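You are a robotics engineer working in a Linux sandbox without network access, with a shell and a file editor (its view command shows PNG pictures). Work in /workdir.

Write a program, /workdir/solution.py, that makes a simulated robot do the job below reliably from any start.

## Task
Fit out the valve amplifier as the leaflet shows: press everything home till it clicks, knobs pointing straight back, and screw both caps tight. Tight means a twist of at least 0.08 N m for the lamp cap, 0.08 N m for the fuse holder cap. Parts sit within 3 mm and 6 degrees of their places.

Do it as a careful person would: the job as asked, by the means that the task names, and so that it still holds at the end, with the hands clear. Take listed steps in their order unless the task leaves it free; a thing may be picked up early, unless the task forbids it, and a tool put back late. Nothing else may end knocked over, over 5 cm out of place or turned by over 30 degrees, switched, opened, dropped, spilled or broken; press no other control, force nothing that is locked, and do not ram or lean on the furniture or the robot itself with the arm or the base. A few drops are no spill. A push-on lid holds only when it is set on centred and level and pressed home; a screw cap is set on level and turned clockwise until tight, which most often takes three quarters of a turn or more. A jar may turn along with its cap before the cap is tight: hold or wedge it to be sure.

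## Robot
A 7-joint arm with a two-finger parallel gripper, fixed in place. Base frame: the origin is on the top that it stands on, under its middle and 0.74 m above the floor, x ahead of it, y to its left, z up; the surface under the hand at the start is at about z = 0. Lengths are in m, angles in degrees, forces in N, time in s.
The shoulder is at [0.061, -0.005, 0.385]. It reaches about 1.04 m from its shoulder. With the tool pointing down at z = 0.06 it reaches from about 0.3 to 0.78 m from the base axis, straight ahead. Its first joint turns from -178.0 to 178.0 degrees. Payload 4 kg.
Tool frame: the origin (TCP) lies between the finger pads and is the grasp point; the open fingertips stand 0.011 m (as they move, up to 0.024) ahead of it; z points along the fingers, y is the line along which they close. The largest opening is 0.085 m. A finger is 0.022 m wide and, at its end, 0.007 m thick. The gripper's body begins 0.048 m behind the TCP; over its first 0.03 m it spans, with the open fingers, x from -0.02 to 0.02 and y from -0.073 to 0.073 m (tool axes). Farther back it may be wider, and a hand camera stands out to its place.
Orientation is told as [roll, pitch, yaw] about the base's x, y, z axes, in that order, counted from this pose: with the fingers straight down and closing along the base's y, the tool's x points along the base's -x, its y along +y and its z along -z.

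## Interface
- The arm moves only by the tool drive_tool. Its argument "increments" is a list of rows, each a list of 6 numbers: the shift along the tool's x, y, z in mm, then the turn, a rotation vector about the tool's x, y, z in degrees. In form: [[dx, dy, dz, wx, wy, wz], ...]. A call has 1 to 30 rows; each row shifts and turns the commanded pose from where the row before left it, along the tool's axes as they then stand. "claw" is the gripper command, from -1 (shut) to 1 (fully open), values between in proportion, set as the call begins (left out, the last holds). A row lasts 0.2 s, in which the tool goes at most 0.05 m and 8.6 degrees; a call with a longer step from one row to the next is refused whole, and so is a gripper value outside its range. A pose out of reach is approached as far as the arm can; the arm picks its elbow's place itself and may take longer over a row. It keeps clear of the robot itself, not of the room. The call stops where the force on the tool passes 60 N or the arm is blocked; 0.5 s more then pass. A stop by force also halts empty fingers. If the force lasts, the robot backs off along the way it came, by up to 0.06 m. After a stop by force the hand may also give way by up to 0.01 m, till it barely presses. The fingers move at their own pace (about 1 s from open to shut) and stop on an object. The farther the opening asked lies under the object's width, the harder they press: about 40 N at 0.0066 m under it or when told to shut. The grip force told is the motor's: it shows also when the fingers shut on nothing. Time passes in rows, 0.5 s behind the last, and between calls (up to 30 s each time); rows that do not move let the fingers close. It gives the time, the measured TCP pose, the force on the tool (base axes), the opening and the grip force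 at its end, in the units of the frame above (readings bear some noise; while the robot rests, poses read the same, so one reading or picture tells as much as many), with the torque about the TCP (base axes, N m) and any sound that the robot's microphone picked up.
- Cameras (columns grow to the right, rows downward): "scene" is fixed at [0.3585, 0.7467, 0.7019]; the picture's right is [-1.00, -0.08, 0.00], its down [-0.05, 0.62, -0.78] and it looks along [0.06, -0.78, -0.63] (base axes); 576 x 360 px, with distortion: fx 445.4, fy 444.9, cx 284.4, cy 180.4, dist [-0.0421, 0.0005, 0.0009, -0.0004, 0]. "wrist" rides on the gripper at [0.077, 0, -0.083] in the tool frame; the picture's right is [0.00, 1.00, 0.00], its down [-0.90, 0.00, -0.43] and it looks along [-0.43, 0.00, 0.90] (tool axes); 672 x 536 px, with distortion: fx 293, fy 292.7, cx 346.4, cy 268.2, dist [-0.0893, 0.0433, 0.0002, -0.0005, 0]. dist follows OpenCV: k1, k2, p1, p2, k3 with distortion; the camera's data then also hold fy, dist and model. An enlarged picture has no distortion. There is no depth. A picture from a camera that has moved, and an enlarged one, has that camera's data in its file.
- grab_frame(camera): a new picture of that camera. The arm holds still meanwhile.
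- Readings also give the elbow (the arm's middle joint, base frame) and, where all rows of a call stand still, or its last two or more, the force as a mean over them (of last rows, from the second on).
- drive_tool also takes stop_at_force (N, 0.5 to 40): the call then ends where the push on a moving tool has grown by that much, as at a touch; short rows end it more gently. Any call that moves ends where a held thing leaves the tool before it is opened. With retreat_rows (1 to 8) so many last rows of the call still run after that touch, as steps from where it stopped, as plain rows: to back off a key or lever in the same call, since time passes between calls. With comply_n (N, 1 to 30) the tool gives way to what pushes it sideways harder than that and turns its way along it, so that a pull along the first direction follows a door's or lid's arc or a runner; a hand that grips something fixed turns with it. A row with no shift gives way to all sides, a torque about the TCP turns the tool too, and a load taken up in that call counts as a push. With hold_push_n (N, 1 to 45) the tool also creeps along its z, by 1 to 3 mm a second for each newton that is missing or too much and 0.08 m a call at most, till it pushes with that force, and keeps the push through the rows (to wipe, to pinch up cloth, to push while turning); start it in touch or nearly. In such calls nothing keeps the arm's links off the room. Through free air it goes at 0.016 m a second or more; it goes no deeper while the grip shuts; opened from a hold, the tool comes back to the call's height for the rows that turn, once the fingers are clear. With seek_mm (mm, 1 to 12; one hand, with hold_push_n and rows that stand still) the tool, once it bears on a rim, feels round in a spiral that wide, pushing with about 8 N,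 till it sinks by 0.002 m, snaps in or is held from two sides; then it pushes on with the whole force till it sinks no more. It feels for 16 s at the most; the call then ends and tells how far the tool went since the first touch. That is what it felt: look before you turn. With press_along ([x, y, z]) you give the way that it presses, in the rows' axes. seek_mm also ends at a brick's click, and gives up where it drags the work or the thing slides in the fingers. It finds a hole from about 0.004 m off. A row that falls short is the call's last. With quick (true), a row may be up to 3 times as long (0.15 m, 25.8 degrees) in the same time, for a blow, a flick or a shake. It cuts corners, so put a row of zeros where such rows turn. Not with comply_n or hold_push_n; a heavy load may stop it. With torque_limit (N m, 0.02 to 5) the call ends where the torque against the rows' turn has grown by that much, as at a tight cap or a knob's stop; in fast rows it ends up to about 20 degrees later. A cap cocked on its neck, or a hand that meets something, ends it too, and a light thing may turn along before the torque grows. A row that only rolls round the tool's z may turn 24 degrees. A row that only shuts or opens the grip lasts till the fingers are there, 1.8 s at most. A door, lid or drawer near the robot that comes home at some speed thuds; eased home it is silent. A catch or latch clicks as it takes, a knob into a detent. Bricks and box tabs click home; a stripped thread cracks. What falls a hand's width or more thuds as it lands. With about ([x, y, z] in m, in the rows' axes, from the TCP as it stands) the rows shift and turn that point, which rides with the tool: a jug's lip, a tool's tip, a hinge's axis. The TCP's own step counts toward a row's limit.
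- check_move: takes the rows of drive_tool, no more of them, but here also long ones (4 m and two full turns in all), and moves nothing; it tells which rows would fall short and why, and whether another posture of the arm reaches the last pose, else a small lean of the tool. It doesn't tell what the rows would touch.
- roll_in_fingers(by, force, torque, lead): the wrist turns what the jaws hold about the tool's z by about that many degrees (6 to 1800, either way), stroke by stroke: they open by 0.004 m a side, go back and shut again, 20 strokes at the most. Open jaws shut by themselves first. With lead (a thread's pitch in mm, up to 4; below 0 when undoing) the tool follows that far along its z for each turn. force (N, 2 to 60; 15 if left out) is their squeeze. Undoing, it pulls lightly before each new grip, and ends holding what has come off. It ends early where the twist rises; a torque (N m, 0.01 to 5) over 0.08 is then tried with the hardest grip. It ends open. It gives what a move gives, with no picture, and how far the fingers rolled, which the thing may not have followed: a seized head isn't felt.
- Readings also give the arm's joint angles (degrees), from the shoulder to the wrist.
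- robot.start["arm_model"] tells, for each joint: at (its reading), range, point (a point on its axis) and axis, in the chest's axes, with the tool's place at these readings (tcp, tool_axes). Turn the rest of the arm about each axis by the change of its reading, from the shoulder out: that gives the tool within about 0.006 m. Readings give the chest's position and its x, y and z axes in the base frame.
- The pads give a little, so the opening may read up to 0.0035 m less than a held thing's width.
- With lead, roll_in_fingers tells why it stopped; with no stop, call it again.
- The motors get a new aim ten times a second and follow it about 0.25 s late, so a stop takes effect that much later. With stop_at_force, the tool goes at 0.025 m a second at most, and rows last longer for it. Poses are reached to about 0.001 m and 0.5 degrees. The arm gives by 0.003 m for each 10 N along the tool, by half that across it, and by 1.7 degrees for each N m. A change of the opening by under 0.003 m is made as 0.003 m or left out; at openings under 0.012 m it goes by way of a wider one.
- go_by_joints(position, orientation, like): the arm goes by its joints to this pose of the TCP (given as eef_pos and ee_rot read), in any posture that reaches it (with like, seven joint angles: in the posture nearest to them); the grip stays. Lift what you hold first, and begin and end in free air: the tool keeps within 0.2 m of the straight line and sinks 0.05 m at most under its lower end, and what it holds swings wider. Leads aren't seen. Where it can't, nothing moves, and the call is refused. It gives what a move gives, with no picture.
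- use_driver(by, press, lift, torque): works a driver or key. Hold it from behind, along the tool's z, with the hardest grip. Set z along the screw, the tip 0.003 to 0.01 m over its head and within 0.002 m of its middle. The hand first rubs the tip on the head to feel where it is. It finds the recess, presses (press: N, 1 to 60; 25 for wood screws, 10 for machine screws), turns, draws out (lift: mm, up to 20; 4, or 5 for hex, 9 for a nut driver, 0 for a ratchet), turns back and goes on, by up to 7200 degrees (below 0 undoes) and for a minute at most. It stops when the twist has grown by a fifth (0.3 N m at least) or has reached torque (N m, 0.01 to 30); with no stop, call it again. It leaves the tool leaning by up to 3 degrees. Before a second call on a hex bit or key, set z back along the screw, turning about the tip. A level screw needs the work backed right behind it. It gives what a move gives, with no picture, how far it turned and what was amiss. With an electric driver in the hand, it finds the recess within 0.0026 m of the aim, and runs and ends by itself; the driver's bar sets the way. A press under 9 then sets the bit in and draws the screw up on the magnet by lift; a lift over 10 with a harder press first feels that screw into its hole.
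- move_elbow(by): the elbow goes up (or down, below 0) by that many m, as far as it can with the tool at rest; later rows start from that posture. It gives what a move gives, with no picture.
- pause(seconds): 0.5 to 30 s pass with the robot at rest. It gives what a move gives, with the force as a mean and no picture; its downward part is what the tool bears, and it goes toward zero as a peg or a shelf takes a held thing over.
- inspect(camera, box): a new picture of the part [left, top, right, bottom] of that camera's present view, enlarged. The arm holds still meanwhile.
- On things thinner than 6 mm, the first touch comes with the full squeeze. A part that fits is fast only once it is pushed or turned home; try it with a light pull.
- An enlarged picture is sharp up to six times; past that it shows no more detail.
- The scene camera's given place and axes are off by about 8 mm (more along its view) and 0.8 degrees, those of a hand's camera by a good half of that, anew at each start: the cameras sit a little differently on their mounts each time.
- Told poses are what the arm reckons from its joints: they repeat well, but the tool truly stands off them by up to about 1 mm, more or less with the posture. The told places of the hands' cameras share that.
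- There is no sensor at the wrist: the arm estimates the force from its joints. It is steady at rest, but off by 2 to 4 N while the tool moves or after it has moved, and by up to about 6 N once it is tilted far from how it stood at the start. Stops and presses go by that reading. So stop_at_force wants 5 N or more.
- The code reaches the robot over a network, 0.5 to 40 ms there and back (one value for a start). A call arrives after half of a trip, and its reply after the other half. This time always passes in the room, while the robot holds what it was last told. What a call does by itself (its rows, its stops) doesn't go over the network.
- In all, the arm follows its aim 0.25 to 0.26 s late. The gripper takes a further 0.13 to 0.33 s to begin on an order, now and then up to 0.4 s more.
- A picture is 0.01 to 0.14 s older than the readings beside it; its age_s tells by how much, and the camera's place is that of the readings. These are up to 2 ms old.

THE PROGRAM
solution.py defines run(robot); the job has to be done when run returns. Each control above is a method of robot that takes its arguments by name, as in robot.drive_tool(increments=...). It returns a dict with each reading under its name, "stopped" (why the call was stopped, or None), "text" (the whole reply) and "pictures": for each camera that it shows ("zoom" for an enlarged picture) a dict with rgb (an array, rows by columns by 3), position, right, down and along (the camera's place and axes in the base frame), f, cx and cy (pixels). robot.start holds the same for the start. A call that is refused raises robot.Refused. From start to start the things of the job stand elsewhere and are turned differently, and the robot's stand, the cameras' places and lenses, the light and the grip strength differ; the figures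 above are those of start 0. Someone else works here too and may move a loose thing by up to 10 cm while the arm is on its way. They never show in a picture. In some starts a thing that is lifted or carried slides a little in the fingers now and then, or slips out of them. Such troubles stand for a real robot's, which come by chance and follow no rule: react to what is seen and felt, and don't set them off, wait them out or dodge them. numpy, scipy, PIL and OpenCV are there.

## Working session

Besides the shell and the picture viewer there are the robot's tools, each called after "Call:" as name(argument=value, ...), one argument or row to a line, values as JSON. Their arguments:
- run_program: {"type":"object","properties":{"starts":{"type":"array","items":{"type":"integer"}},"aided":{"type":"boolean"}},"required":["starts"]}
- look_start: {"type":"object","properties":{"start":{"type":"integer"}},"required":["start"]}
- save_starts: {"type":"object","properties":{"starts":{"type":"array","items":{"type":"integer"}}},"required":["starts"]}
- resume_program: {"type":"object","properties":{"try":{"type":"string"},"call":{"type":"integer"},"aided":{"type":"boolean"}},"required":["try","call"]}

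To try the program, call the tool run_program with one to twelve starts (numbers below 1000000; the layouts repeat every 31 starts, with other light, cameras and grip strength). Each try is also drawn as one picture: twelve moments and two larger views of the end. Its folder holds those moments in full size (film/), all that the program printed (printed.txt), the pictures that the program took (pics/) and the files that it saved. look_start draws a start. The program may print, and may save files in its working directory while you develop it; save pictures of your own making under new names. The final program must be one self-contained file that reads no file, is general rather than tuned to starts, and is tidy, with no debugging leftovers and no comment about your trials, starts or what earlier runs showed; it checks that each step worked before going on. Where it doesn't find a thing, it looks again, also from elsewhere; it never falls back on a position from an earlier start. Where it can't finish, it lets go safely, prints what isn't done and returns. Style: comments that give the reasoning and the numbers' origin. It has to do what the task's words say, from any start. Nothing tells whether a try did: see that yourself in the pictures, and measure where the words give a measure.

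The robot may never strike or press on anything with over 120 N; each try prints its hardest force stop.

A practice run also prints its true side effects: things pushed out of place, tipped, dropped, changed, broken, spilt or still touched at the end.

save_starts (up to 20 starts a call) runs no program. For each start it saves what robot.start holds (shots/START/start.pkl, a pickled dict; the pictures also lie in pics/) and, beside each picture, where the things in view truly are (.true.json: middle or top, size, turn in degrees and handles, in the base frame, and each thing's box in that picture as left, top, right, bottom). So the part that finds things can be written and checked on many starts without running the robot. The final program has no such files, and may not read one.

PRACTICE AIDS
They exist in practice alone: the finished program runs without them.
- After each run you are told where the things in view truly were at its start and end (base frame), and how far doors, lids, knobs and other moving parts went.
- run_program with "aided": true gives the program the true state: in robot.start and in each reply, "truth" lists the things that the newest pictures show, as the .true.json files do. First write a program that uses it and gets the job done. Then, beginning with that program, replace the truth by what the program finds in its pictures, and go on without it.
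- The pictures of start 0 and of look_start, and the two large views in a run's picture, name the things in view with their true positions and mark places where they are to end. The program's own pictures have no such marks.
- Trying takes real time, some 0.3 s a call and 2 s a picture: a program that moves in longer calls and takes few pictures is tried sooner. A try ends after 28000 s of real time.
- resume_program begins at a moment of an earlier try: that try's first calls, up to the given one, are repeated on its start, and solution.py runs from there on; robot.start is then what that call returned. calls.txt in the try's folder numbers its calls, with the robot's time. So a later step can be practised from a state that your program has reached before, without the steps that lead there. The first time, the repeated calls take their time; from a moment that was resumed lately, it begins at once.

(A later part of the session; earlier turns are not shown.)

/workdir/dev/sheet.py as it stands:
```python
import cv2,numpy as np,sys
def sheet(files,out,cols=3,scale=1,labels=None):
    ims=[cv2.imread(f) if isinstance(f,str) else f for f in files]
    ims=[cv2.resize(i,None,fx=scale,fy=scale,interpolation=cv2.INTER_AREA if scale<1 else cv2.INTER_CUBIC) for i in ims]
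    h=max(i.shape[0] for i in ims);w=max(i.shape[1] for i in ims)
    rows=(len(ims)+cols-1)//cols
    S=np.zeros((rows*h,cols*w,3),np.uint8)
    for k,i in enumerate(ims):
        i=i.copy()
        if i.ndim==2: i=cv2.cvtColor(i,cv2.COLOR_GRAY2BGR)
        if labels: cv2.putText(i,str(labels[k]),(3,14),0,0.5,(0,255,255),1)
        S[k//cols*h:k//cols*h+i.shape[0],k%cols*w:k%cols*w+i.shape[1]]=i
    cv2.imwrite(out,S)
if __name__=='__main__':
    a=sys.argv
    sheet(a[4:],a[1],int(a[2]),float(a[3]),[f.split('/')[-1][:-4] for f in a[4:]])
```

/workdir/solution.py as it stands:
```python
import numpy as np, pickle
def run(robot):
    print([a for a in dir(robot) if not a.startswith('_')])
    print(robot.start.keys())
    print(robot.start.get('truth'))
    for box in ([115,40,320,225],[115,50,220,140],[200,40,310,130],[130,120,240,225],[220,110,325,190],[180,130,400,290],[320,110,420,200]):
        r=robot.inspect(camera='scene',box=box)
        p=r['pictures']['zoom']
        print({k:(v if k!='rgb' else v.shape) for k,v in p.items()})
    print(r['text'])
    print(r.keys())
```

Call:
run_program(
  starts=[28],
  aided=true,
)

```text
start 28: the program ran to its end; ended at 0 s after 7 calls; force stops 0; side effects: none; picture: runs/003_start28/film.png
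truly, at the start (base frame, m): amplifier chassis middle [0.28, 0.21, 0.057], turned -90.0 degrees; preamp valve middle [0.238, 0.582, 0.041], turned -90.0 degrees; valve shield middle [0.369, -0.054, 0.022], turned 150.0 degrees; preamp valve middle [0.238, 0.522, 0.041], turned -90.0 degrees; valve shield middle [0.348, -0.115, 0.039], turned -90.0 degrees; preamp valve middle [0.226, 0.417, 0.011], turned 166.0 degrees; valve shield middle [0.348, -0.18, 0.039], turned -90.0 degrees; power valve middle [0.3, 0.582, 0.05], turned -90.0 degrees; power valve middle [0.3, 0.522, 0.05], turned -90.0 degrees; rectifier valve middle [0.3, 0.462, 0.055], turned -90.0 degrees; amplifier knob middle [0.298, -0.047, 0.017], turned -70.0 degrees; amplifier knob middle [0.298, -0.109, 0.017], turned -125.0 degrees; amplifier knob middle [0.298, -0.171, 0.017], turned -40.0 degrees; amplifier knob middle [0.255, -0.059, 0.017], turned -100.0 degrees; amplifier knob middle [0.255, -0.121, 0.017], turned -60.0 degrees; amplifier knob middle [0.255, -0.183, 0.017], turned -145.0 degrees
truly, at the end (base frame, m): amplifier chassis middle [0.28, 0.21, 0.057], turned -90.0 degrees; mains fuse middle [0.208, -0.145, 0.024], turned -90.0 degrees; preamp valve middle [0.238, 0.582, 0.041], turned -90.0 degrees; valve shield middle [0.369, -0.054, 0.022], turned 150.0 degrees; preamp valve middle [0.238, 0.522, 0.041], turned -90.0 degrees; valve shield middle [0.348, -0.115, 0.039], turned -90.0 degrees; preamp valve middle [0.226, 0.417, 0.011], turned 166.0 degrees; valve shield middle [0.348, -0.18, 0.039], turned -90.0 degrees; power valve middle [0.3, 0.582, 0.05], turned -90.0 degrees; power valve middle [0.3, 0.522, 0.05], turned -90.0 degrees; rectifier valve middle [0.3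, 0.462, 0.055], turned -90.0 degrees; amplifier knob middle [0.298, -0.047, 0.017], turned -70.0 degrees; amplifier knob middle [0.298, -0.109, 0.017], turned -125.0 degrees; amplifier knob middle [0.298, -0.171, 0.017], turned -40.0 degrees; amplifier knob middle [0.255, -0.059, 0.017], turned -100.0 degrees; amplifier knob middle [0.255, -0.121, 0.017], turned -60.0 degrees
 'size': [0.021, 0.021, 0.018], 'yaw': -40.0, 'tilt': 0, 'foot_top_z': [0.008, 0.026]}, {'name': 'amplifier knob', 'centre': [0.255, -0.059, 0.017], 'size': [0.021, 0.021, 0.018], 'yaw': -100.0, 'tilt': 0, 'foot_top_z': [0.008, 0.026]}, {'name': 'amplifier knob', 'centre': [0.255, -0.121, 0.017], 'size': [0.021, 0.021, 0.018], 'yaw': -60.0, 'tilt': 0, 'foot_top_z': [0.008, 0.026]}, {'name': 'amplifier knob', 'centre': [0.255, -0.183, 0.017], 'size': [0.021, 0.021, 0.018], 'yaw': -145.0, 'tilt': 0, 'foot_top_z': [0.008, 0.026]}]
{'position': array([-0.3337,  0.7014,  0.687 ]), 'right': array([-0.618 , -0.7862,  0.    ]), 'down': array([-0.4614,  0.3626, -0.8097]), 'along': array([ 0.6366, -0.5004, -0.5868]), 'f': 886.3, 'cx': 417.7, 'cy': 272.3, 'age_s': 0.028, 'rgb': (358, 576, 3)}
{'position': array([-0.3337,  0.7014,  0.687 ]), 'right': array([-0.618 , -0.7862,  0.    ]), 'down': array([-0.4614,  0.3626, -0.8097]), 'along': array([ 0.6366, -0.5004, -0.5868]), 'f': 1813.0, 'cx': 749.7, 'cy': 517.3, 'age_s': 0.015, 'rgb': (358, 576, 3)}
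{'position': array([-0.3337,  0.7014,  0.687 ]), 'right': array([-0.618 , -0.7862,  0.    ]), 'down': array([-0.4614,  0.3626, -0.8097]), 'along': array([ 0.6366, -0.5004, -0.5868]), 'f': 1823.0, 'cx': 404.5, 'cy': 557.6, 'age_s': 0.035, 'rgb': (358, 576, 3)}
{'position': array([-0.3337,  0.7014,  0.687 ]), 'right': array([-0.618 , -0.7862,  0.    ]), 'down': array([-0.4614,  0.3626, -0.8097]), 'along': array([ 0.6366, -0.5004, -0.5868]), 'f': 1568.4, 'cx': 626.6, 'cy': 206.4, 'age_s': 0.045, 'rgb': (358, 576, 3)}
{'position': array([-0.3337,  0.7014,  0.687 ]), 'right': array([-0.618 , -0.7862,  0.    ]), 'down': array([-0.4614,  0.3626, -0.8097]), 'along': array([ 0.6366, -0.5004, -0.5868]), 'f': 2065.6, 'cx': 341.2, 'cy': 315.4, 'age_s': 0.032, 'rgb': (358, 576, 3)}
{'position': array([-0.3337,  0.7014,  0.687 ]), 'right': array([-0.618 , -0.7862,  0.    ]), 'down': array([-0.4614,  0.3626, -0.8097]), 'along': array([ 0.6366, -0.5004, -0.5868]), 'f': 1029.6, 'cx': 275.2, 'cy': 112.8, 'age_s': 0.018, 'rgb': (358, 576, 3)}
{'position': array([-0.3337,  0.7014,  0.687 ]), 'right': array([-0.618 , -0.7862,  0.    ]), 'down': array([-0.4614,  0.3626, -0.8097]), 'along': array([ 0.6366, -0.5004, -0.5868]), 'f': 1829.8, 'cx': -52.3, 'cy': 280.4, 'age_s': 0.038, 'rgb': (358, 576, 3)}
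3.96 times; it has an f, cx and cy of its own
dict_keys(['stopped', 'text', '3.96 times; it has an f, cx and cy of its own', 'truth', 'pictures'])
```

```bash
cd /workdir; ls -R runs | head -60; head -c 1200 runs/003_start28/printed.txt; cat runs/003_start28/calls.txt; python3 dev/sheet.py view/a.png 2 1.5 runs/003_start28/pics/*zoom*.png
```

```text
runs:
003_start28

runs/003_start28:
calls.txt
film
film.png
pics
printed.txt
solution.py

runs/003_start28/film:
00_0s.png
01_0s.png
02_0s.png
03_0s.png
04_0s.png
05_0s.png
06_0s.png
07_0s.png
08_0s.png
09_0s.png
10_0s.png
11_0s.png

runs/003_start28/pics:
000_scene.json
000_scene.png
000_wrist.json
000_wrist.png
001_zoom.json
001_zoom.png
002_zoom.json
002_zoom.png
003_zoom.json
003_zoom.png
004_zoom.json
004_zoom.png
005_zoom.json
005_zoom.png
006_zoom.json
006_zoom.png
007_zoom.json
007_zoom.png
['Refused', 'start']
dict_keys(['stopped', 'text', 'time', 'eef_pos', 'ee_rot', 'ft_force', 'ft_torque', 'width', 'gripper_force', 'joint angles', 'elbow', 'chest position', 'chest axes', 'truth', 'pictures', 'arm_model'])
[{'name': 'amplifier chassis', 'centre': [0.28, 0.21, 0.057], 'size': [0.38, 0.2, 0.114], 'yaw': -90.0, 'tilt': 0, 'foot_top_z': [0.0, 0.114]}, {'name': 'preamp valve', 'centre': [0.238, 0.582, 0.041], 'size': [0.021, 0.021, 0.055], 'yaw': -90.0, 'tilt': 0, 'foot_top_z': [0.013, 0.068]}, {'name': 'valve shield', 'centre': [0.369, -0.054, 0.022], 'size': [0.029, 0.029, 0.062], 'yaw': 150.0, 'tilt': 90, 'foot_top_z': [0.008, 0.037]}, {'name': 'preamp valve', 'centre': [0.238, 0.522, 0.041], 'size': [0.021, 0.021, 0.055], 'yaw': -90.0, 'tilt': 0, 'foot_top_z': [0.013, 0.068]}, {'name': 'valve shield', 'centre': [0.348, -0.115, 0.039], 'size': [0.029, 0.029, 0.062], 'yaw': -90.0, 'tilt': 0, 'foot_top_z': [0.008,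 0.07]}, {'name': 'preamp valve', 'centre': [0.226, 0.417, 0.011], 'size': [0.021, 0.021, 0.055], 'yaw': 166.0, 'tilt': 90, 'foot_top_z': [0.0, 0.021]}, {'name': 'valve shield', 'centre': [0.348, -0.18, 0.039], 'size': [0.029, 0.029, 0.062], 'yaw': -90.0, 'til1 0.0 s inspect
2 0.1 s inspect
3 0.1 s inspect
4 0.1 s inspect
5 0.1 s inspect
6 0.1 s inspect
7 0.1 s inspect
```

View /workdir/view/a.png

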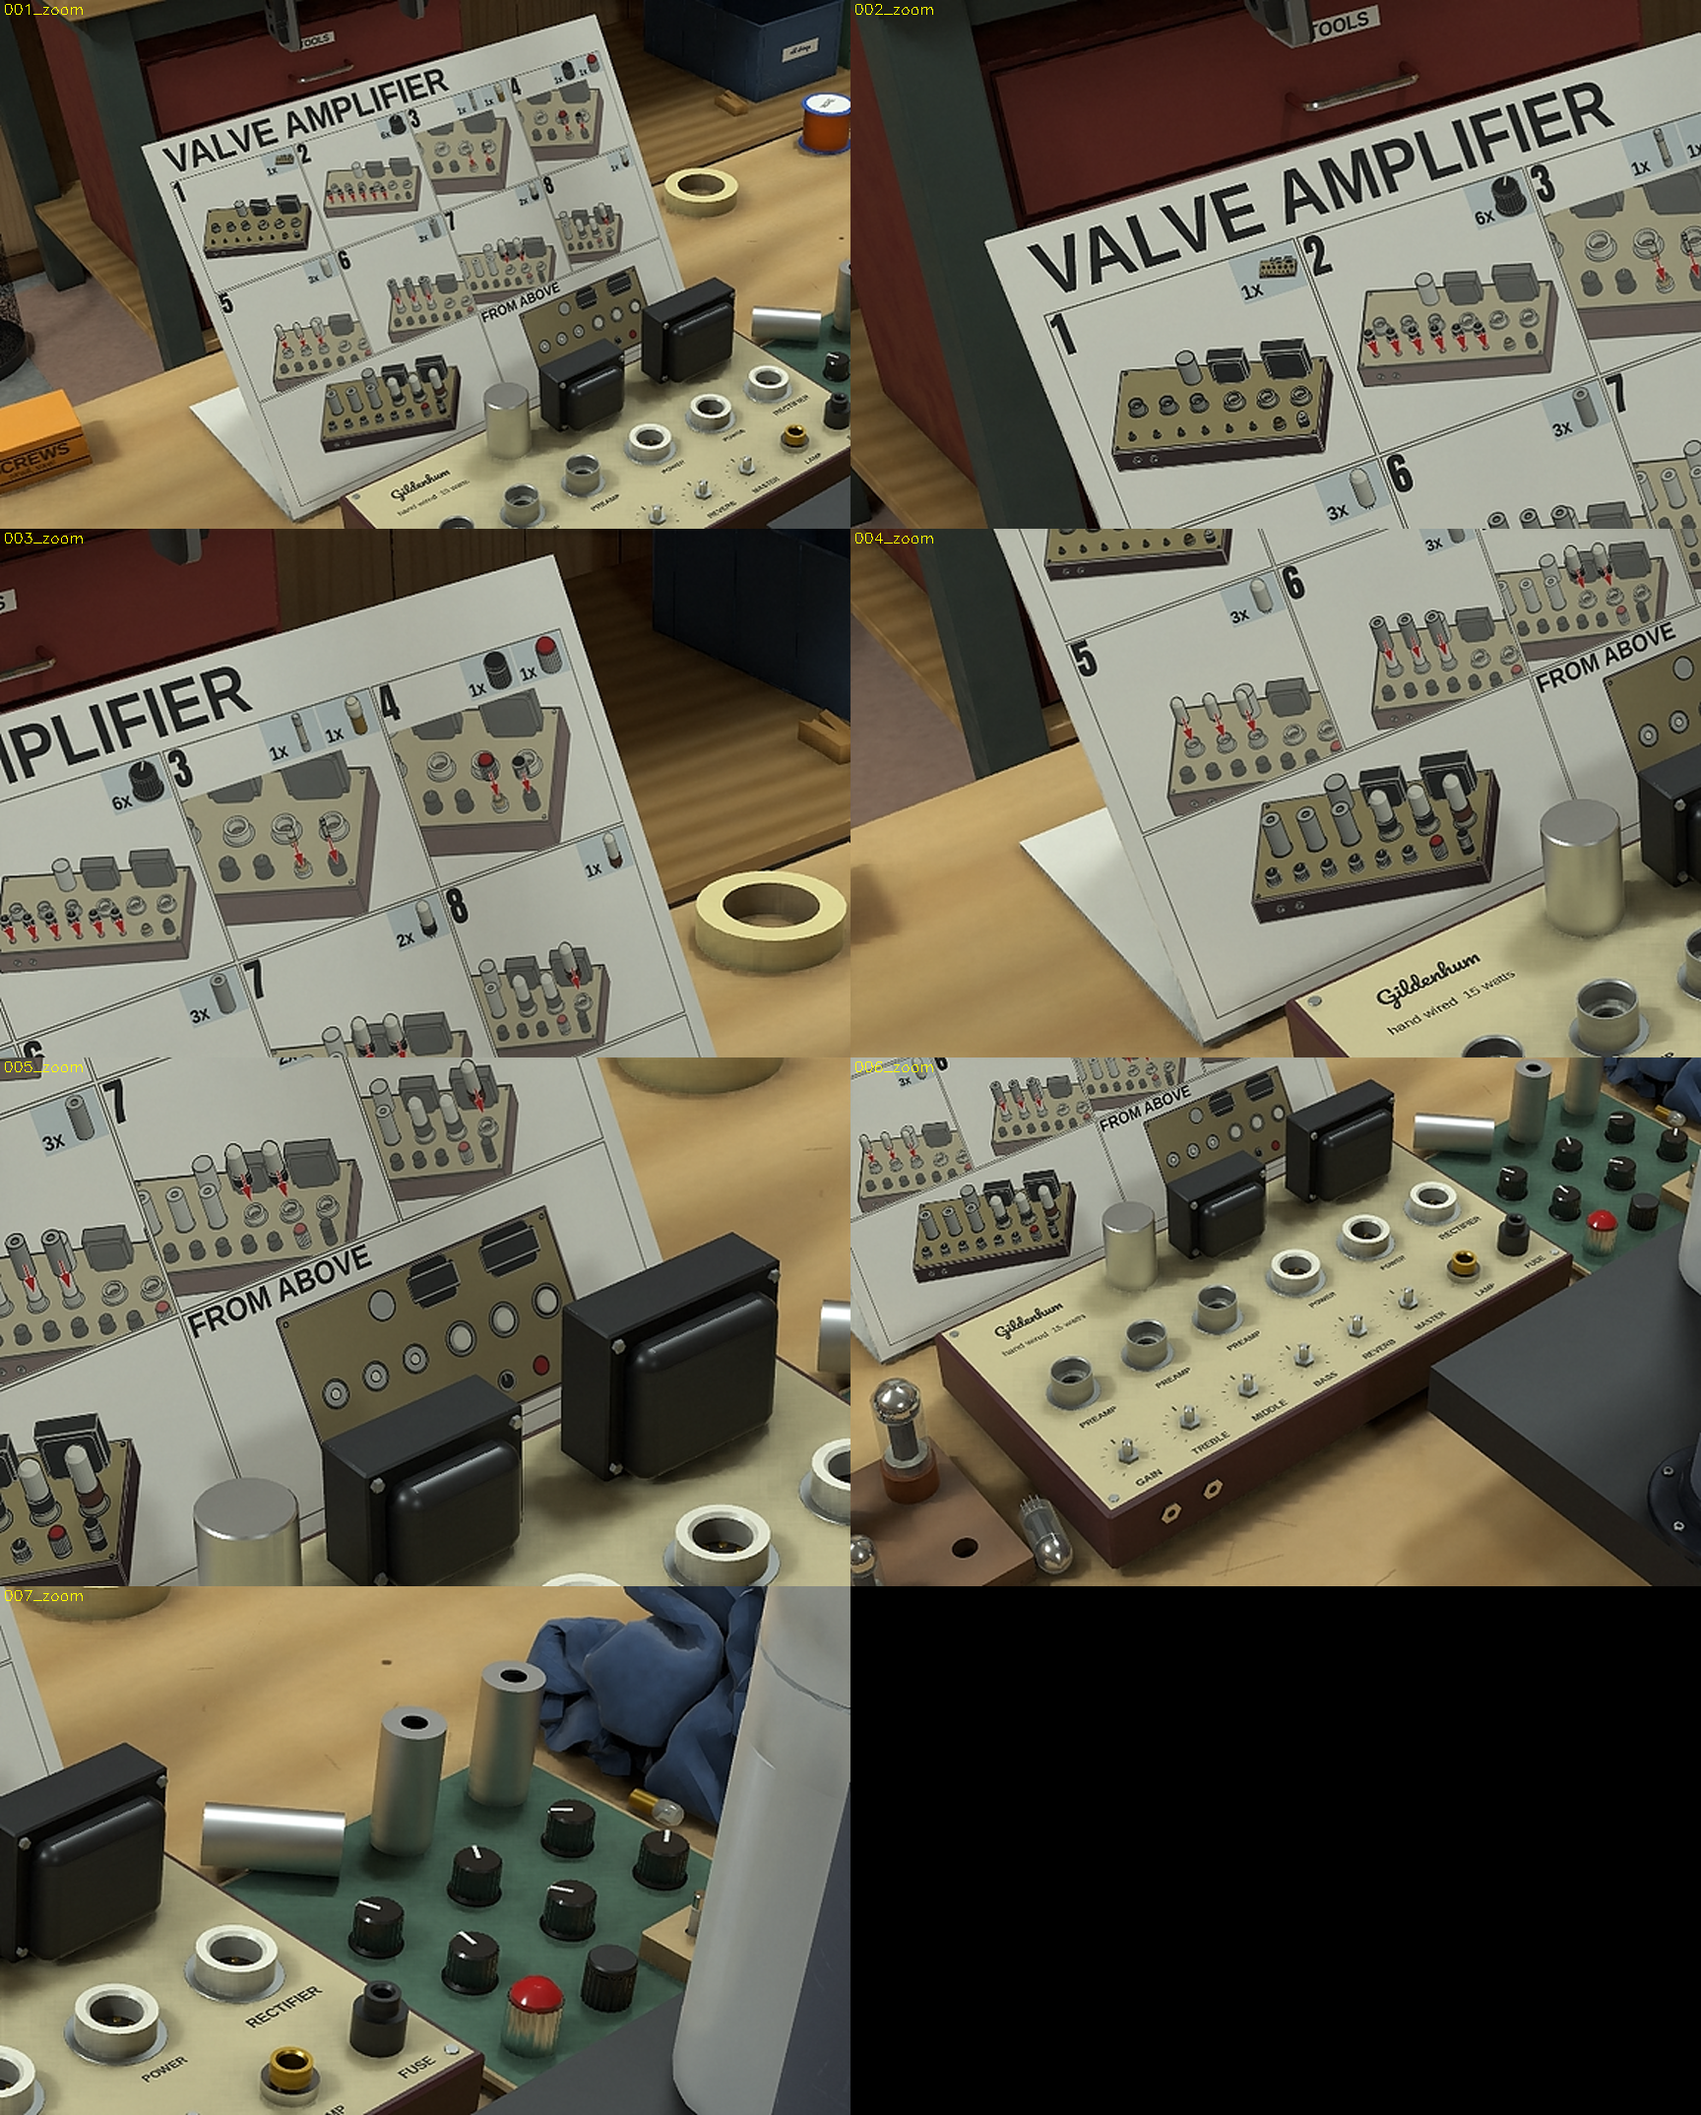

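View /workdir/runs/003_start28/film.png

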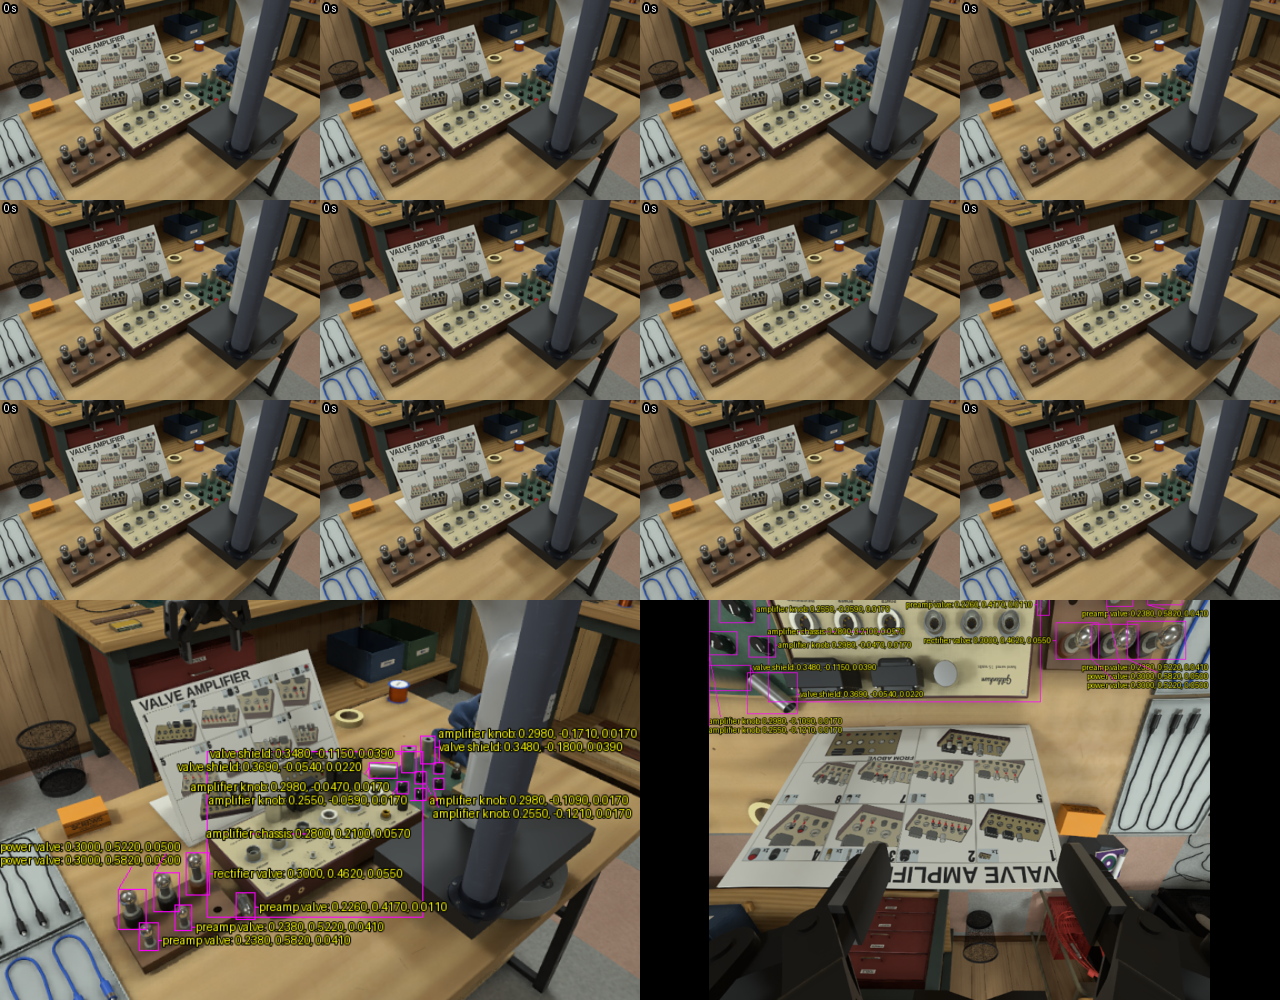

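```bash
cd /workdir
cat > dev/base0.py <<'E'
import numpy as np, pickle, time, cv2
from scipy.spatial.transform import Rotation as Rot
R0=np.diag([-1.,1,-1])
def rpy2R(r): return Rot.from_euler('xyz',r,degrees=True).as_matrix()@R0
def R2rpy(R): return Rot.from_matrix(R@R0).as_euler('xyz',degrees=True)
def rv(v): return Rot.from_rotvec(np.radians(v)).as_matrix()
def tilted(yaw,tilt,az):
    "tool yawed, then leaned so that the wrist lies toward azimuth az"
    a=np.radians(az)
    return rv(tilt*np.array([-np.sin(a),np.cos(a),0]))@rv([0,0,yaw])@R0
class A:
    def __init__(s,robot):
        s.r=robot; s.last=robot.start; s.log=[]
    @property
    def p(s): return np.array(s.last['eef_pos'])
    @property
    def R(s): return rpy2R(s.last['ee_rot'])
    def say(s,tag,r):
        print(tag,'t',r.get('time'),r.get('eef_pos'),r.get('ee_rot'),'F',r.get('ft_force'),'T',r.get('ft_torque'),'w',r.get('width'),r.get('gripper_force'),'q',r.get('joint angles'),'STOP',r['stopped'],[ (k,r[k]) for k in r if k not in ('stopped','text','time','eef_pos','ee_rot','ft_force','ft_torque','width','gripper_force','joint angles','elbow','chest position','chest axes','truth','pictures')])
    def call(s,name,**k):
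        r=getattr(s.r,name)(**k)
        if 'eef_pos' in r: s.last=r
        s.say(name,r); return r
    def rows(s,p,R,step=0.04,astep=8,p0=None,R0_=None):
        p0=s.p if p0 is None else p0; Ra=s.R if R0_ is None else R0_
        w=Rot.from_matrix(Ra.T@R).as_rotvec(degrees=True)
        n=int(max(1,np.ceil(np.linalg.norm(p-p0)/step),np.ceil(np.linalg.norm(w)/astep)))
        out=[]
        for i in range(n):
            Ri=Ra@rv(w*i/n)
            out.append([*(Ri.T@(p-p0)/n*1000),*(w/n)])
        return [[float(x) for x in r] for r in out]
    def go(s,p,R=None,step=0.04,astep=8,**k):
        rows=s.rows(np.array(p,float),s.R if R is None else R,step,astep)
        while rows:
            r=s.call('drive_tool',increments=rows[:30],**k); rows=rows[30:]
        return r
    def grip(s,w):
        return s.call('drive_tool',increments=[[0]*6],claw=float(np.clip(w/0.085*2-1,-1,1)))
    def pic(s,cam='wrist'):
        r=s.r.grab_frame(camera=cam); s.log.append((cam,s.last,r)); return r['pictures'][cam]
    def zoom(s,box,cam='wrist'):
        r=s.r.inspect(camera=cam,box=[int(round(b)) for b in box]); s.log.append(('zoom'+cam,s.last,r)); return r['pictures']['zoom']
    def wcam(s):
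        c=s.r.start['pictures']['wrist']; p0=np.array(s.r.start['eef_pos']); Ra=rpy2R(s.r.start['ee_rot'])
        M=s.R@Ra.T
        return dict(c,position=s.p+M@(c['position']-p0),right=M@c['right'],down=M@c['down'],along=M@c['along'])
    def zoom_at(s,P,half,cam='wrist'):
        c=s.wcam() if cam=='wrist' else s.r.start['pictures']['scene']
        d=np.array(P)-c['position']; z=d@c['along']; x=d@c['right']/z;y=d@c['down']/z
        r2=x*x+y*y;k=1+c['dist'][0]*r2+c['dist'][1]*r2*r2
        u=c['cx']+c['f']*x*k;v=c['cy']+c['f']*y*k;h=half*c['f']/z
        H,W=c['rgb'].shape[:2]
        return s.zoom([max(0,u-h*W/H),max(0,v-h),min(W,u+h*W/H),min(H,v+h)],cam)
    def look(s,P,dist,yaw,pitch=0):
        "camera's axis through P, from a distance"
        R=rv([0,0,yaw])@rv([0,pitch,0])@R0
        al=R@np.array([-0.4276,0,0.904]); cp=np.array(P)-al*dist
        return s.go(cp-R@np.array([0.077,0,-0.083]),R)
    def dump(s,name='log.pkl'):
        pickle.dump(s.log,open(name,'wb'))
E
cat dev/base0.py > solution.py; cat >> solution.py <<'E'
def run(robot):
    a=A(robot); t=time.time()
    a.go([0.33,0.3,0.33],R0)
    a.go([0.30,0.45,0.2],R0)
    a.zoom_at(a.p+[0,0,0.1],0.16,'scene')
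    a.go([0.30,0.45,0.2],tilted(-38,0,0))
    a.zoom_at(a.p+[0,0,0.1],0.16,'scene')
    a.grip(0.03)
    a.go([0.30,0.45,0.2],tilted(52,0,0))
    a.zoom_at(a.p+[0,0,0.1],0.16,'scene')
    a.grip(0.085)
    a.zoom_at(a.p+[0,0,0.1],0.16,'scene')
    a.go([0.30,0.45,0.2],R0)
    print(time.time()-t)
    a.look([0.26,0.50,0.02],0.26,0,25); a.pic()
    a.zoom_at([0.226,0.417,0.011],0.04); a.zoom_at([0.238,0.522,0.04],0.04); a.zoom_at([0.3,0.462,0.05],0.05)
    a.look([0.28,0.25,0.05],0.28,0,25); a.pic()
    a.zoom_at([0.28,0.31,0.05],0.04); a.zoom_at([0.28,0.17,0.05],0.04); a.zoom_at([0.215,0.27,0.05],0.04)
    a.look([0.27,0.06,0.05],0.26,0,25); a.pic()
    a.zoom_at([0.215,0.065,0.05],0.04)
    a.look([0.28,-0.12,0.0],0.26,0,25); a.pic()
    a.zoom_at([0.208,-0.16,0.02],0.04);a.zoom_at([0.21,-0.07,0.02],0.04);a.zoom_at([0.28,-0.22,0.02],0.04);a.zoom_at([0.369,-0.054,0.02],0.04)
    print(time.time()-t)
    print(robot.check_move(increments=a.rows(np.array([0.215,0.045,0.08]),R0))['text'])
    a.dump()
E
```

```text
(no output)
```

Call:
run_program(
  starts=[28],
  aided=true,
)

```text
start 28: the program ran to its end; ended at 20 s after 31 calls; force stops 0; side effects: none; picture: runs/004_start28/film.png
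truly, at the start (base frame, m): amplifier chassis middle [0.28, 0.21, 0.057], turned -90.0 degrees; preamp valve middle [0.238, 0.582, 0.041], turned -90.0 degrees; valve shield middle [0.369, -0.054, 0.022], turned 150.0 degrees; preamp valve middle [0.238, 0.522, 0.041], turned -90.0 degrees; valve shield middle [0.348, -0.115, 0.039], turned -90.0 degrees; preamp valve middle [0.226, 0.417, 0.011], turned 166.0 degrees; valve shield middle [0.348, -0.18, 0.039], turned -90.0 degrees; power valve middle [0.3, 0.582, 0.05], turned -90.0 degrees; power valve middle [0.3, 0.522, 0.05], turned -90.0 degrees; rectifier valve middle [0.3, 0.462, 0.055], turned -90.0 degrees; amplifier knob middle [0.298, -0.047, 0.017], turned -70.0 degrees; amplifier knob middle [0.298, -0.109, 0.017], turned -125.0 degrees; amplifier knob middle [0.298, -0.171, 0.017], turned -40.0 degrees; amplifier knob middle [0.255, -0.059, 0.017], turned -100.0 degrees; amplifier knob middle [0.255, -0.121, 0.017], turned -60.0 degrees; amplifier knob middle [0.255, -0.183, 0.017], turned -145.0 degrees
truly, at the end (base frame, m): amplifier chassis middle [0.28, 0.21, 0.057], turned -90.0 degrees; mains fuse middle [0.208, -0.145, 0.024], turned -90.0 degrees; preamp valve middle [0.238, 0.582, 0.041], turned -90.0 degrees; valve shield middle [0.369, -0.054, 0.022], turned 150.0 degrees; preamp valve middle [0.238, 0.522, 0.041], turned -90.0 degrees; valve shield middle [0.348, -0.115, 0.039], turned -90.0 degrees; preamp valve middle [0.226, 0.417, 0.011], turned 166.0 degrees; valve shield middle [0.348, -0.18, 0.039], turned -90.0 degrees; power valve middle [0.3, 0.582, 0.05], turned -90.0 degrees; power valve middle [0.3, 0.522, 0.05], turned -90.0 degrees; rectifier valve middle [0.3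, 0.462, 0.055], turned -90.0 degrees; amplifier knob middle [0.298, -0.047, 0.017], turned -70.0 degrees; amplifier knob middle [0.298, -0.109, 0.017], turned -125.0 degrees; amplifier knob middle [0.298, -0.171, 0.017], turned -40.0 degrees; amplifier knob middle [0.255, -0.059, 0.017], turned -100.0 degrees; amplifier knob middle [0.255, -0.121, 0.017], turned -60.0 degrees
tool's z of", [340.0, -100.0])]
drive_tool t 4.6 [0.3005, 0.4501, 0.1995] [0.1, 0.2, -38.0] F [-0.9, 0.5, -0.2] T [-0.03, -0.25, 0.01] w 0.0852 0.0 q [61.3, 39.5, -0.5, 90.1, 0.2, 50.3, 80.2] STOP None [("joints allow a turn about the tool's z of", [300.0, -140.0])]
drive_tool t 6.3 [0.3005, 0.4501, 0.1994] [0.1, 0.2, -38.0] F [-1.1, 0.7, -0.2] T [-0.07, -0.27, 0.01] w 0.0305 0.0 q [61.3, 39.5, -0.5, 90.2, 0.2, 50.2, 80.1] STOP None [('mean force', [-1.01, 0.54, -0.16]), ("joints allow a turn about the tool's z of", [300.0, -140.0])]
drive_tool t 9.2 [0.301, 0.4496, 0.1997] [0.3, -0.2, 52.2] F [0.2, -0.3, 0.7] T [0.42, -0.14, 0.2] w 0.0305 0.1 q [47.1, 42.1, -24.0, 89.6, 19.9, 52.3, 154.4] STOP None [("joints allow a turn about the tool's z of", [360.0, -50.0])]
drive_tool t 10.9 [0.3009, 0.4498, 0.1995] [0.3, -0.2, 52.2] F [0.2, -0.2, 0.9] T [0.41, -0.14, 0.2] w 0.0852 0.0 q [47.1, 42.2, -24.0, 89.6, 19.9, 52.3, 154.4] STOP None [('mean force', [0.16, -0.2, 0.83]), ("joints allow a turn about the tool's z of", [360.0, -50.0])]
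drive_tool t 12.9 [0.3, 0.4499, 0.2009] [0.0, -0.1, 0.1] F [0.2, 0.6, 0.8] T [-0.1, -0.1, 0.19] w 0.0852 0.0 q [55.8, 40.0, -9.9, 89.9, 8.3, 50.8, 111.4] STOP None [("joints allow a turn about the tool's z of", [340.0, -100.0])]
12.013994216918945
drive_tool t 14.2 [0.2935, 0.4995, 0.1723] [-0.2, 25.0, -0.3] F [0.3, -0.3, 0.4] T [0.15, 0.05, 0.22] w 0.0852 0.1 q [44.7, 58.4, -20.2, 64.5, -4.0, 72.6, 123.6] STOP None [("joints allow a turn about the tool's z of", [330.0, -80.0])]
drive_tool t 16.3 [0.3134, 0.2499, 0.2211] [0.3, 24.9, 0.2] F [-0.4, 0.7, 0.1] T [0.12, -0.17, 0.24] w 0.0852 0.0 q [18.6, 37.1, -21.5, 101.0, -2.8, 63.6, 143.6] STOP None [("joints allow a turn about the tool's z of", [360.0, -100.0])]
drive_tool t 18.1 [0.3025, 0.0601, 0.2023] [-0.1, 24.9, 0.0] F [0.5, 0.5, 0.3] T [0.11, -0.08, 0.31] w 0.0852 0.0 q [-3.6, 31.5, -17.4, 117.4, 4.2, 56.8, 163.6] STOP None [("joints allow a turn about the tool's z of", [360.0, -90.0])]
drive_tool t 19.8 [0.3132, -0.1202, 0.1528] [0.1, 25.1, 0.1] F [0.6, 1.9, -0.3] T [-0.23, 0.1, 0.3] w 0.0852 0.1 q [-41.5, 44.8, -35.2, 113.9, 32.9, 59.3, 164.4] STOP None [("joints allow a turn about the tool's z of", [360.0, -50.0])]
25.329973459243774
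would fall short: row 4, 5, 6 (row 4: joint 4 at its end (1 is at the shoulder); short by 0.004 m and 1.0 degrees; no clear posture reaches the last pose from here; it does with the tool turned by [-11.0, 11.0, 0.0] degrees about the base axes)
```

```bash
cd /workdir; ls runs; cat runs/004*/printed.txt | cut -c1-330
```

```text
003_start28
004_start28
drive_tool t 1.3 [0.3296, 0.3, 0.3295] [-0.2, -0.1, -0.1] F [0.2, 0.1, 0.2] T [0.06, -0.09, 0.24] w 0.0852 0.0 q [38.5, 18.1, -12.5, 100.1, 4.5, 62.3, 127.4] STOP None [("joints allow a turn about the tool's z of", [360.0, -110.0])]
drive_tool t 3.0 [0.2992, 0.4509, 0.2009] [-0.3, 0.0, -0.1] F [-0.3, 0.5, 0.8] T [0.17, 0.0, 0.04] w 0.0852 0.1 q [55.4, 40.4, -10.8, 89.2, 9.1, 51.6, 110.5] STOP None [("joints allow a turn about the tool's z of", [340.0, -100.0])]
drive_tool t 4.6 [0.3005, 0.4501, 0.1995] [0.1, 0.2, -38.0] F [-0.9, 0.5, -0.2] T [-0.03, -0.25, 0.01] w 0.0852 0.0 q [61.3, 39.5, -0.5, 90.1, 0.2, 50.3, 80.2] STOP None [("joints allow a turn about the tool's z of", [300.0, -140.0])]
drive_tool t 6.3 [0.3005, 0.4501, 0.1994] [0.1, 0.2, -38.0] F [-1.1, 0.7, -0.2] T [-0.07, -0.27, 0.01] w 0.0305 0.0 q [61.3, 39.5, -0.5, 90.2, 0.2, 50.2, 80.1] STOP None [('mean force', [-1.01, 0.54, -0.16]), ("joints allow a turn about the tool's z of", [300.0, -140.0])]
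drive_tool t 9.2 [0.301, 0.4496, 0.1997] [0.3, -0.2, 52.2] F [0.2, -0.3, 0.7] T [0.42, -0.14, 0.2] w 0.0305 0.1 q [47.1, 42.1, -24.0, 89.6, 19.9, 52.3, 154.4] STOP None [("joints allow a turn about the tool's z of", [360.0, -50.0])]
drive_tool t 10.9 [0.3009, 0.4498, 0.1995] [0.3, -0.2, 52.2] F [0.2, -0.2, 0.9] T [0.41, -0.14, 0.2] w 0.0852 0.0 q [47.1, 42.2, -24.0, 89.6, 19.9, 52.3, 154.4] STOP None [('mean force', [0.16, -0.2, 0.83]), ("joints allow a turn about the tool's z of", [360.0, -50.0])]
drive_tool t 12.9 [0.3, 0.4499, 0.2009] [0.0, -0.1, 0.1] F [0.2, 0.6, 0.8] T [-0.1, -0.1, 0.19] w 0.0852 0.0 q [55.8, 40.0, -9.9, 89.9, 8.3, 50.8, 111.4] STOP None [("joints allow a turn about the tool's z of", [340.0, -100.0])]
12.013994216918945
drive_tool t 14.2 [0.2935, 0.4995, 0.1723] [-0.2, 25.0, -0.3] F [0.3, -0.3, 0.4] T [0.15, 0.05, 0.22] w 0.0852 0.1 q [44.7, 58.4, -20.2, 64.5, -4.0, 72.6, 123.6] STOP None [("joints allow a turn about the tool's z of", [330.0, -80.0])]
drive_tool t 16.3 [0.3134, 0.2499, 0.2211] [0.3, 24.9, 0.2] F [-0.4, 0.7, 0.1] T [0.12, -0.17, 0.24] w 0.0852 0.0 q [18.6, 37.1, -21.5, 101.0, -2.8, 63.6, 143.6] STOP None [("joints allow a turn about the tool's z of", [360.0, -100.0])]
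drive_tool t 18.1 [0.3025, 0.0601, 0.2023] [-0.1, 24.9, 0.0] F [0.5, 0.5, 0.3] T [0.11, -0.08, 0.31] w 0.0852 0.0 q [-3.6, 31.5, -17.4, 117.4, 4.2, 56.8, 163.6] STOP None [("joints allow a turn about the tool's z of", [360.0, -90.0])]
drive_tool t 19.8 [0.3132, -0.1202, 0.1528] [0.1, 25.1, 0.1] F [0.6, 1.9, -0.3] T [-0.23, 0.1, 0.3] w 0.0852 0.1 q [-41.5, 44.8, -35.2, 113.9, 32.9, 59.3, 164.4] STOP None [("joints allow a turn about the tool's z of", [360.0, -50.0])]
25.329973459243774
would fall short: row 4, 5, 6 (row 4: joint 4 at its end (1 is at the shoulder); short by 0.004 m and 1.0 degrees; no clear posture reaches the last pose from here; it does with the tool turned by [-11.0, 11.0, 0.0] degrees about the base axes)
```

```bash
cd /workdir; R=runs/004_start28/pics; ls $R/*.png; python3 dev/sheet.py view/a.png 2 1.4 $R/00[1-4]_zoom.png;  python3 dev/sheet.py view/b.png 3 0.95 $R/00[5-9]_*.png $R/01[0-3]_*.png; python3 dev/sheet.py view/c.png 3 0.95 $R/01[4-9]_*.png
```

```text
runs/004_start28/pics/000_scene.png
runs/004_start28/pics/000_wrist.png
runs/004_start28/pics/003_zoom.png
runs/004_start28/pics/005_zoom.png
runs/004_start28/pics/009_zoom.png
runs/004_start28/pics/011_zoom.png
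runs/004_start28/pics/015_wrist.png
runs/004_start28/pics/016_zoom.png
runs/004_start28/pics/017_zoom.png
runs/004_start28/pics/018_zoom.png
runs/004_start28/pics/020_wrist.png
runs/004_start28/pics/021_zoom.png
runs/004_start28/pics/022_zoom.png
runs/004_start28/pics/023_zoom.png
runs/004_start28/pics/026_wrist.png
runs/004_start28/pics/027_zoom.png
runs/004_start28/pics/029_wrist.png
runs/004_start28/pics/030_zoom.png
runs/004_start28/pics/031_zoom.png
runs/004_start28/pics/032_zoom.png
runs/004_start28/pics/033_zoom.png
```

View /workdir/view/a.png

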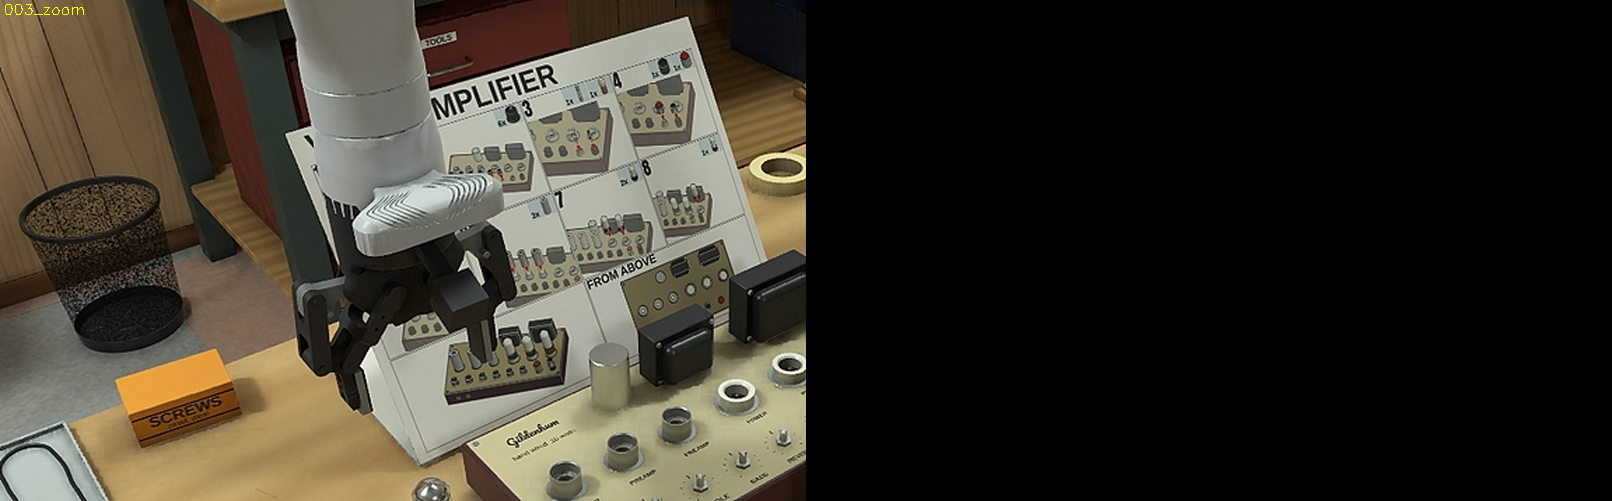

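View /workdir/view/b.png

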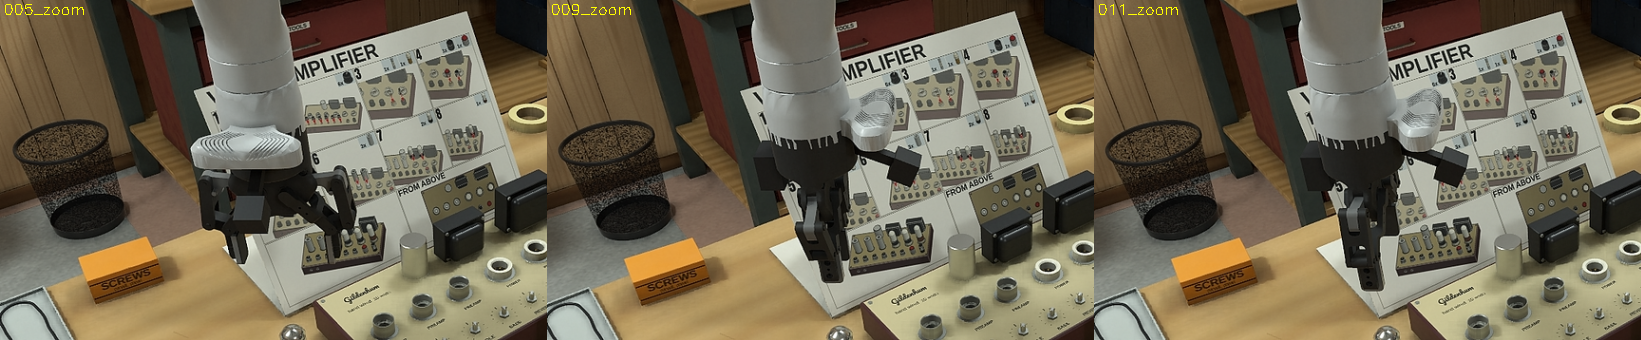

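View /workdir/view/c.png

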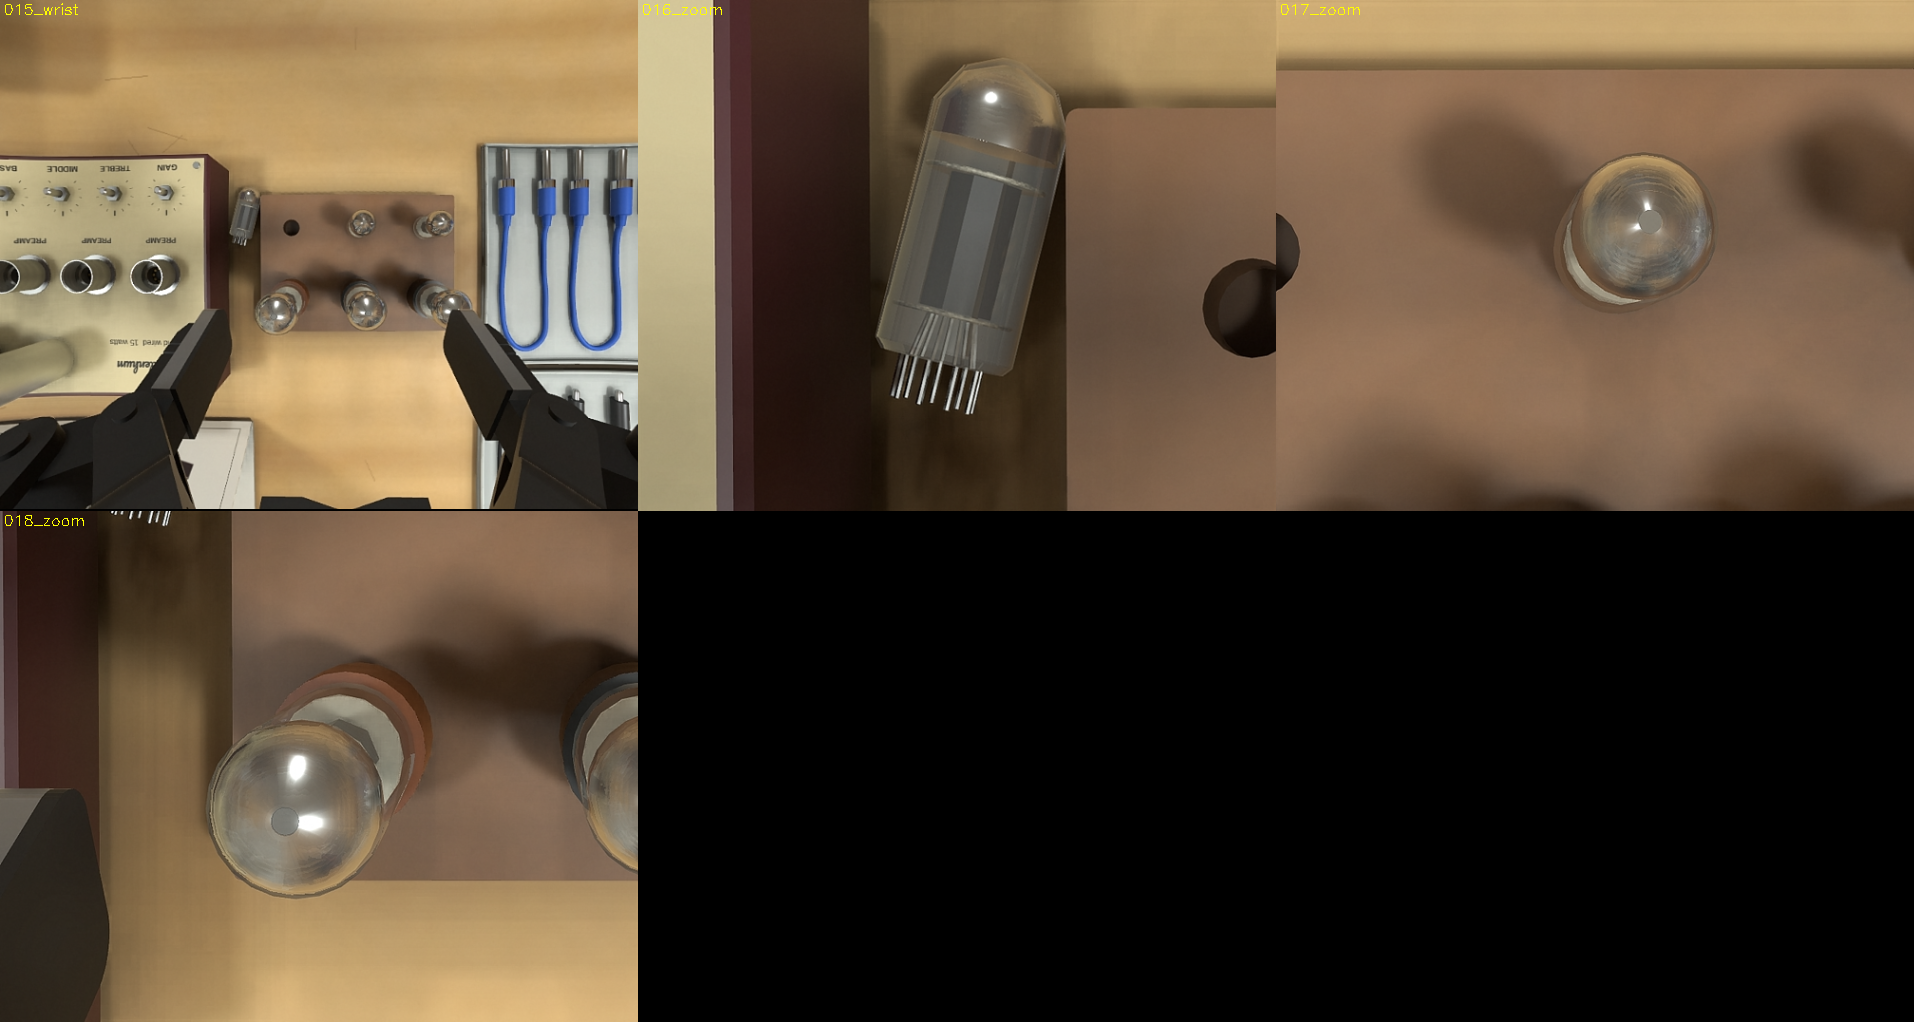

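```bash
cd /workdir; R=runs/004_start28/pics; python3 dev/sheet.py view/b.png 3 0.95 $R/02[0-7]_*.png; python3 dev/sheet.py view/c.png 3 0.95 $R/029_*.png $R/03*.png
```

```text
(no output)
```

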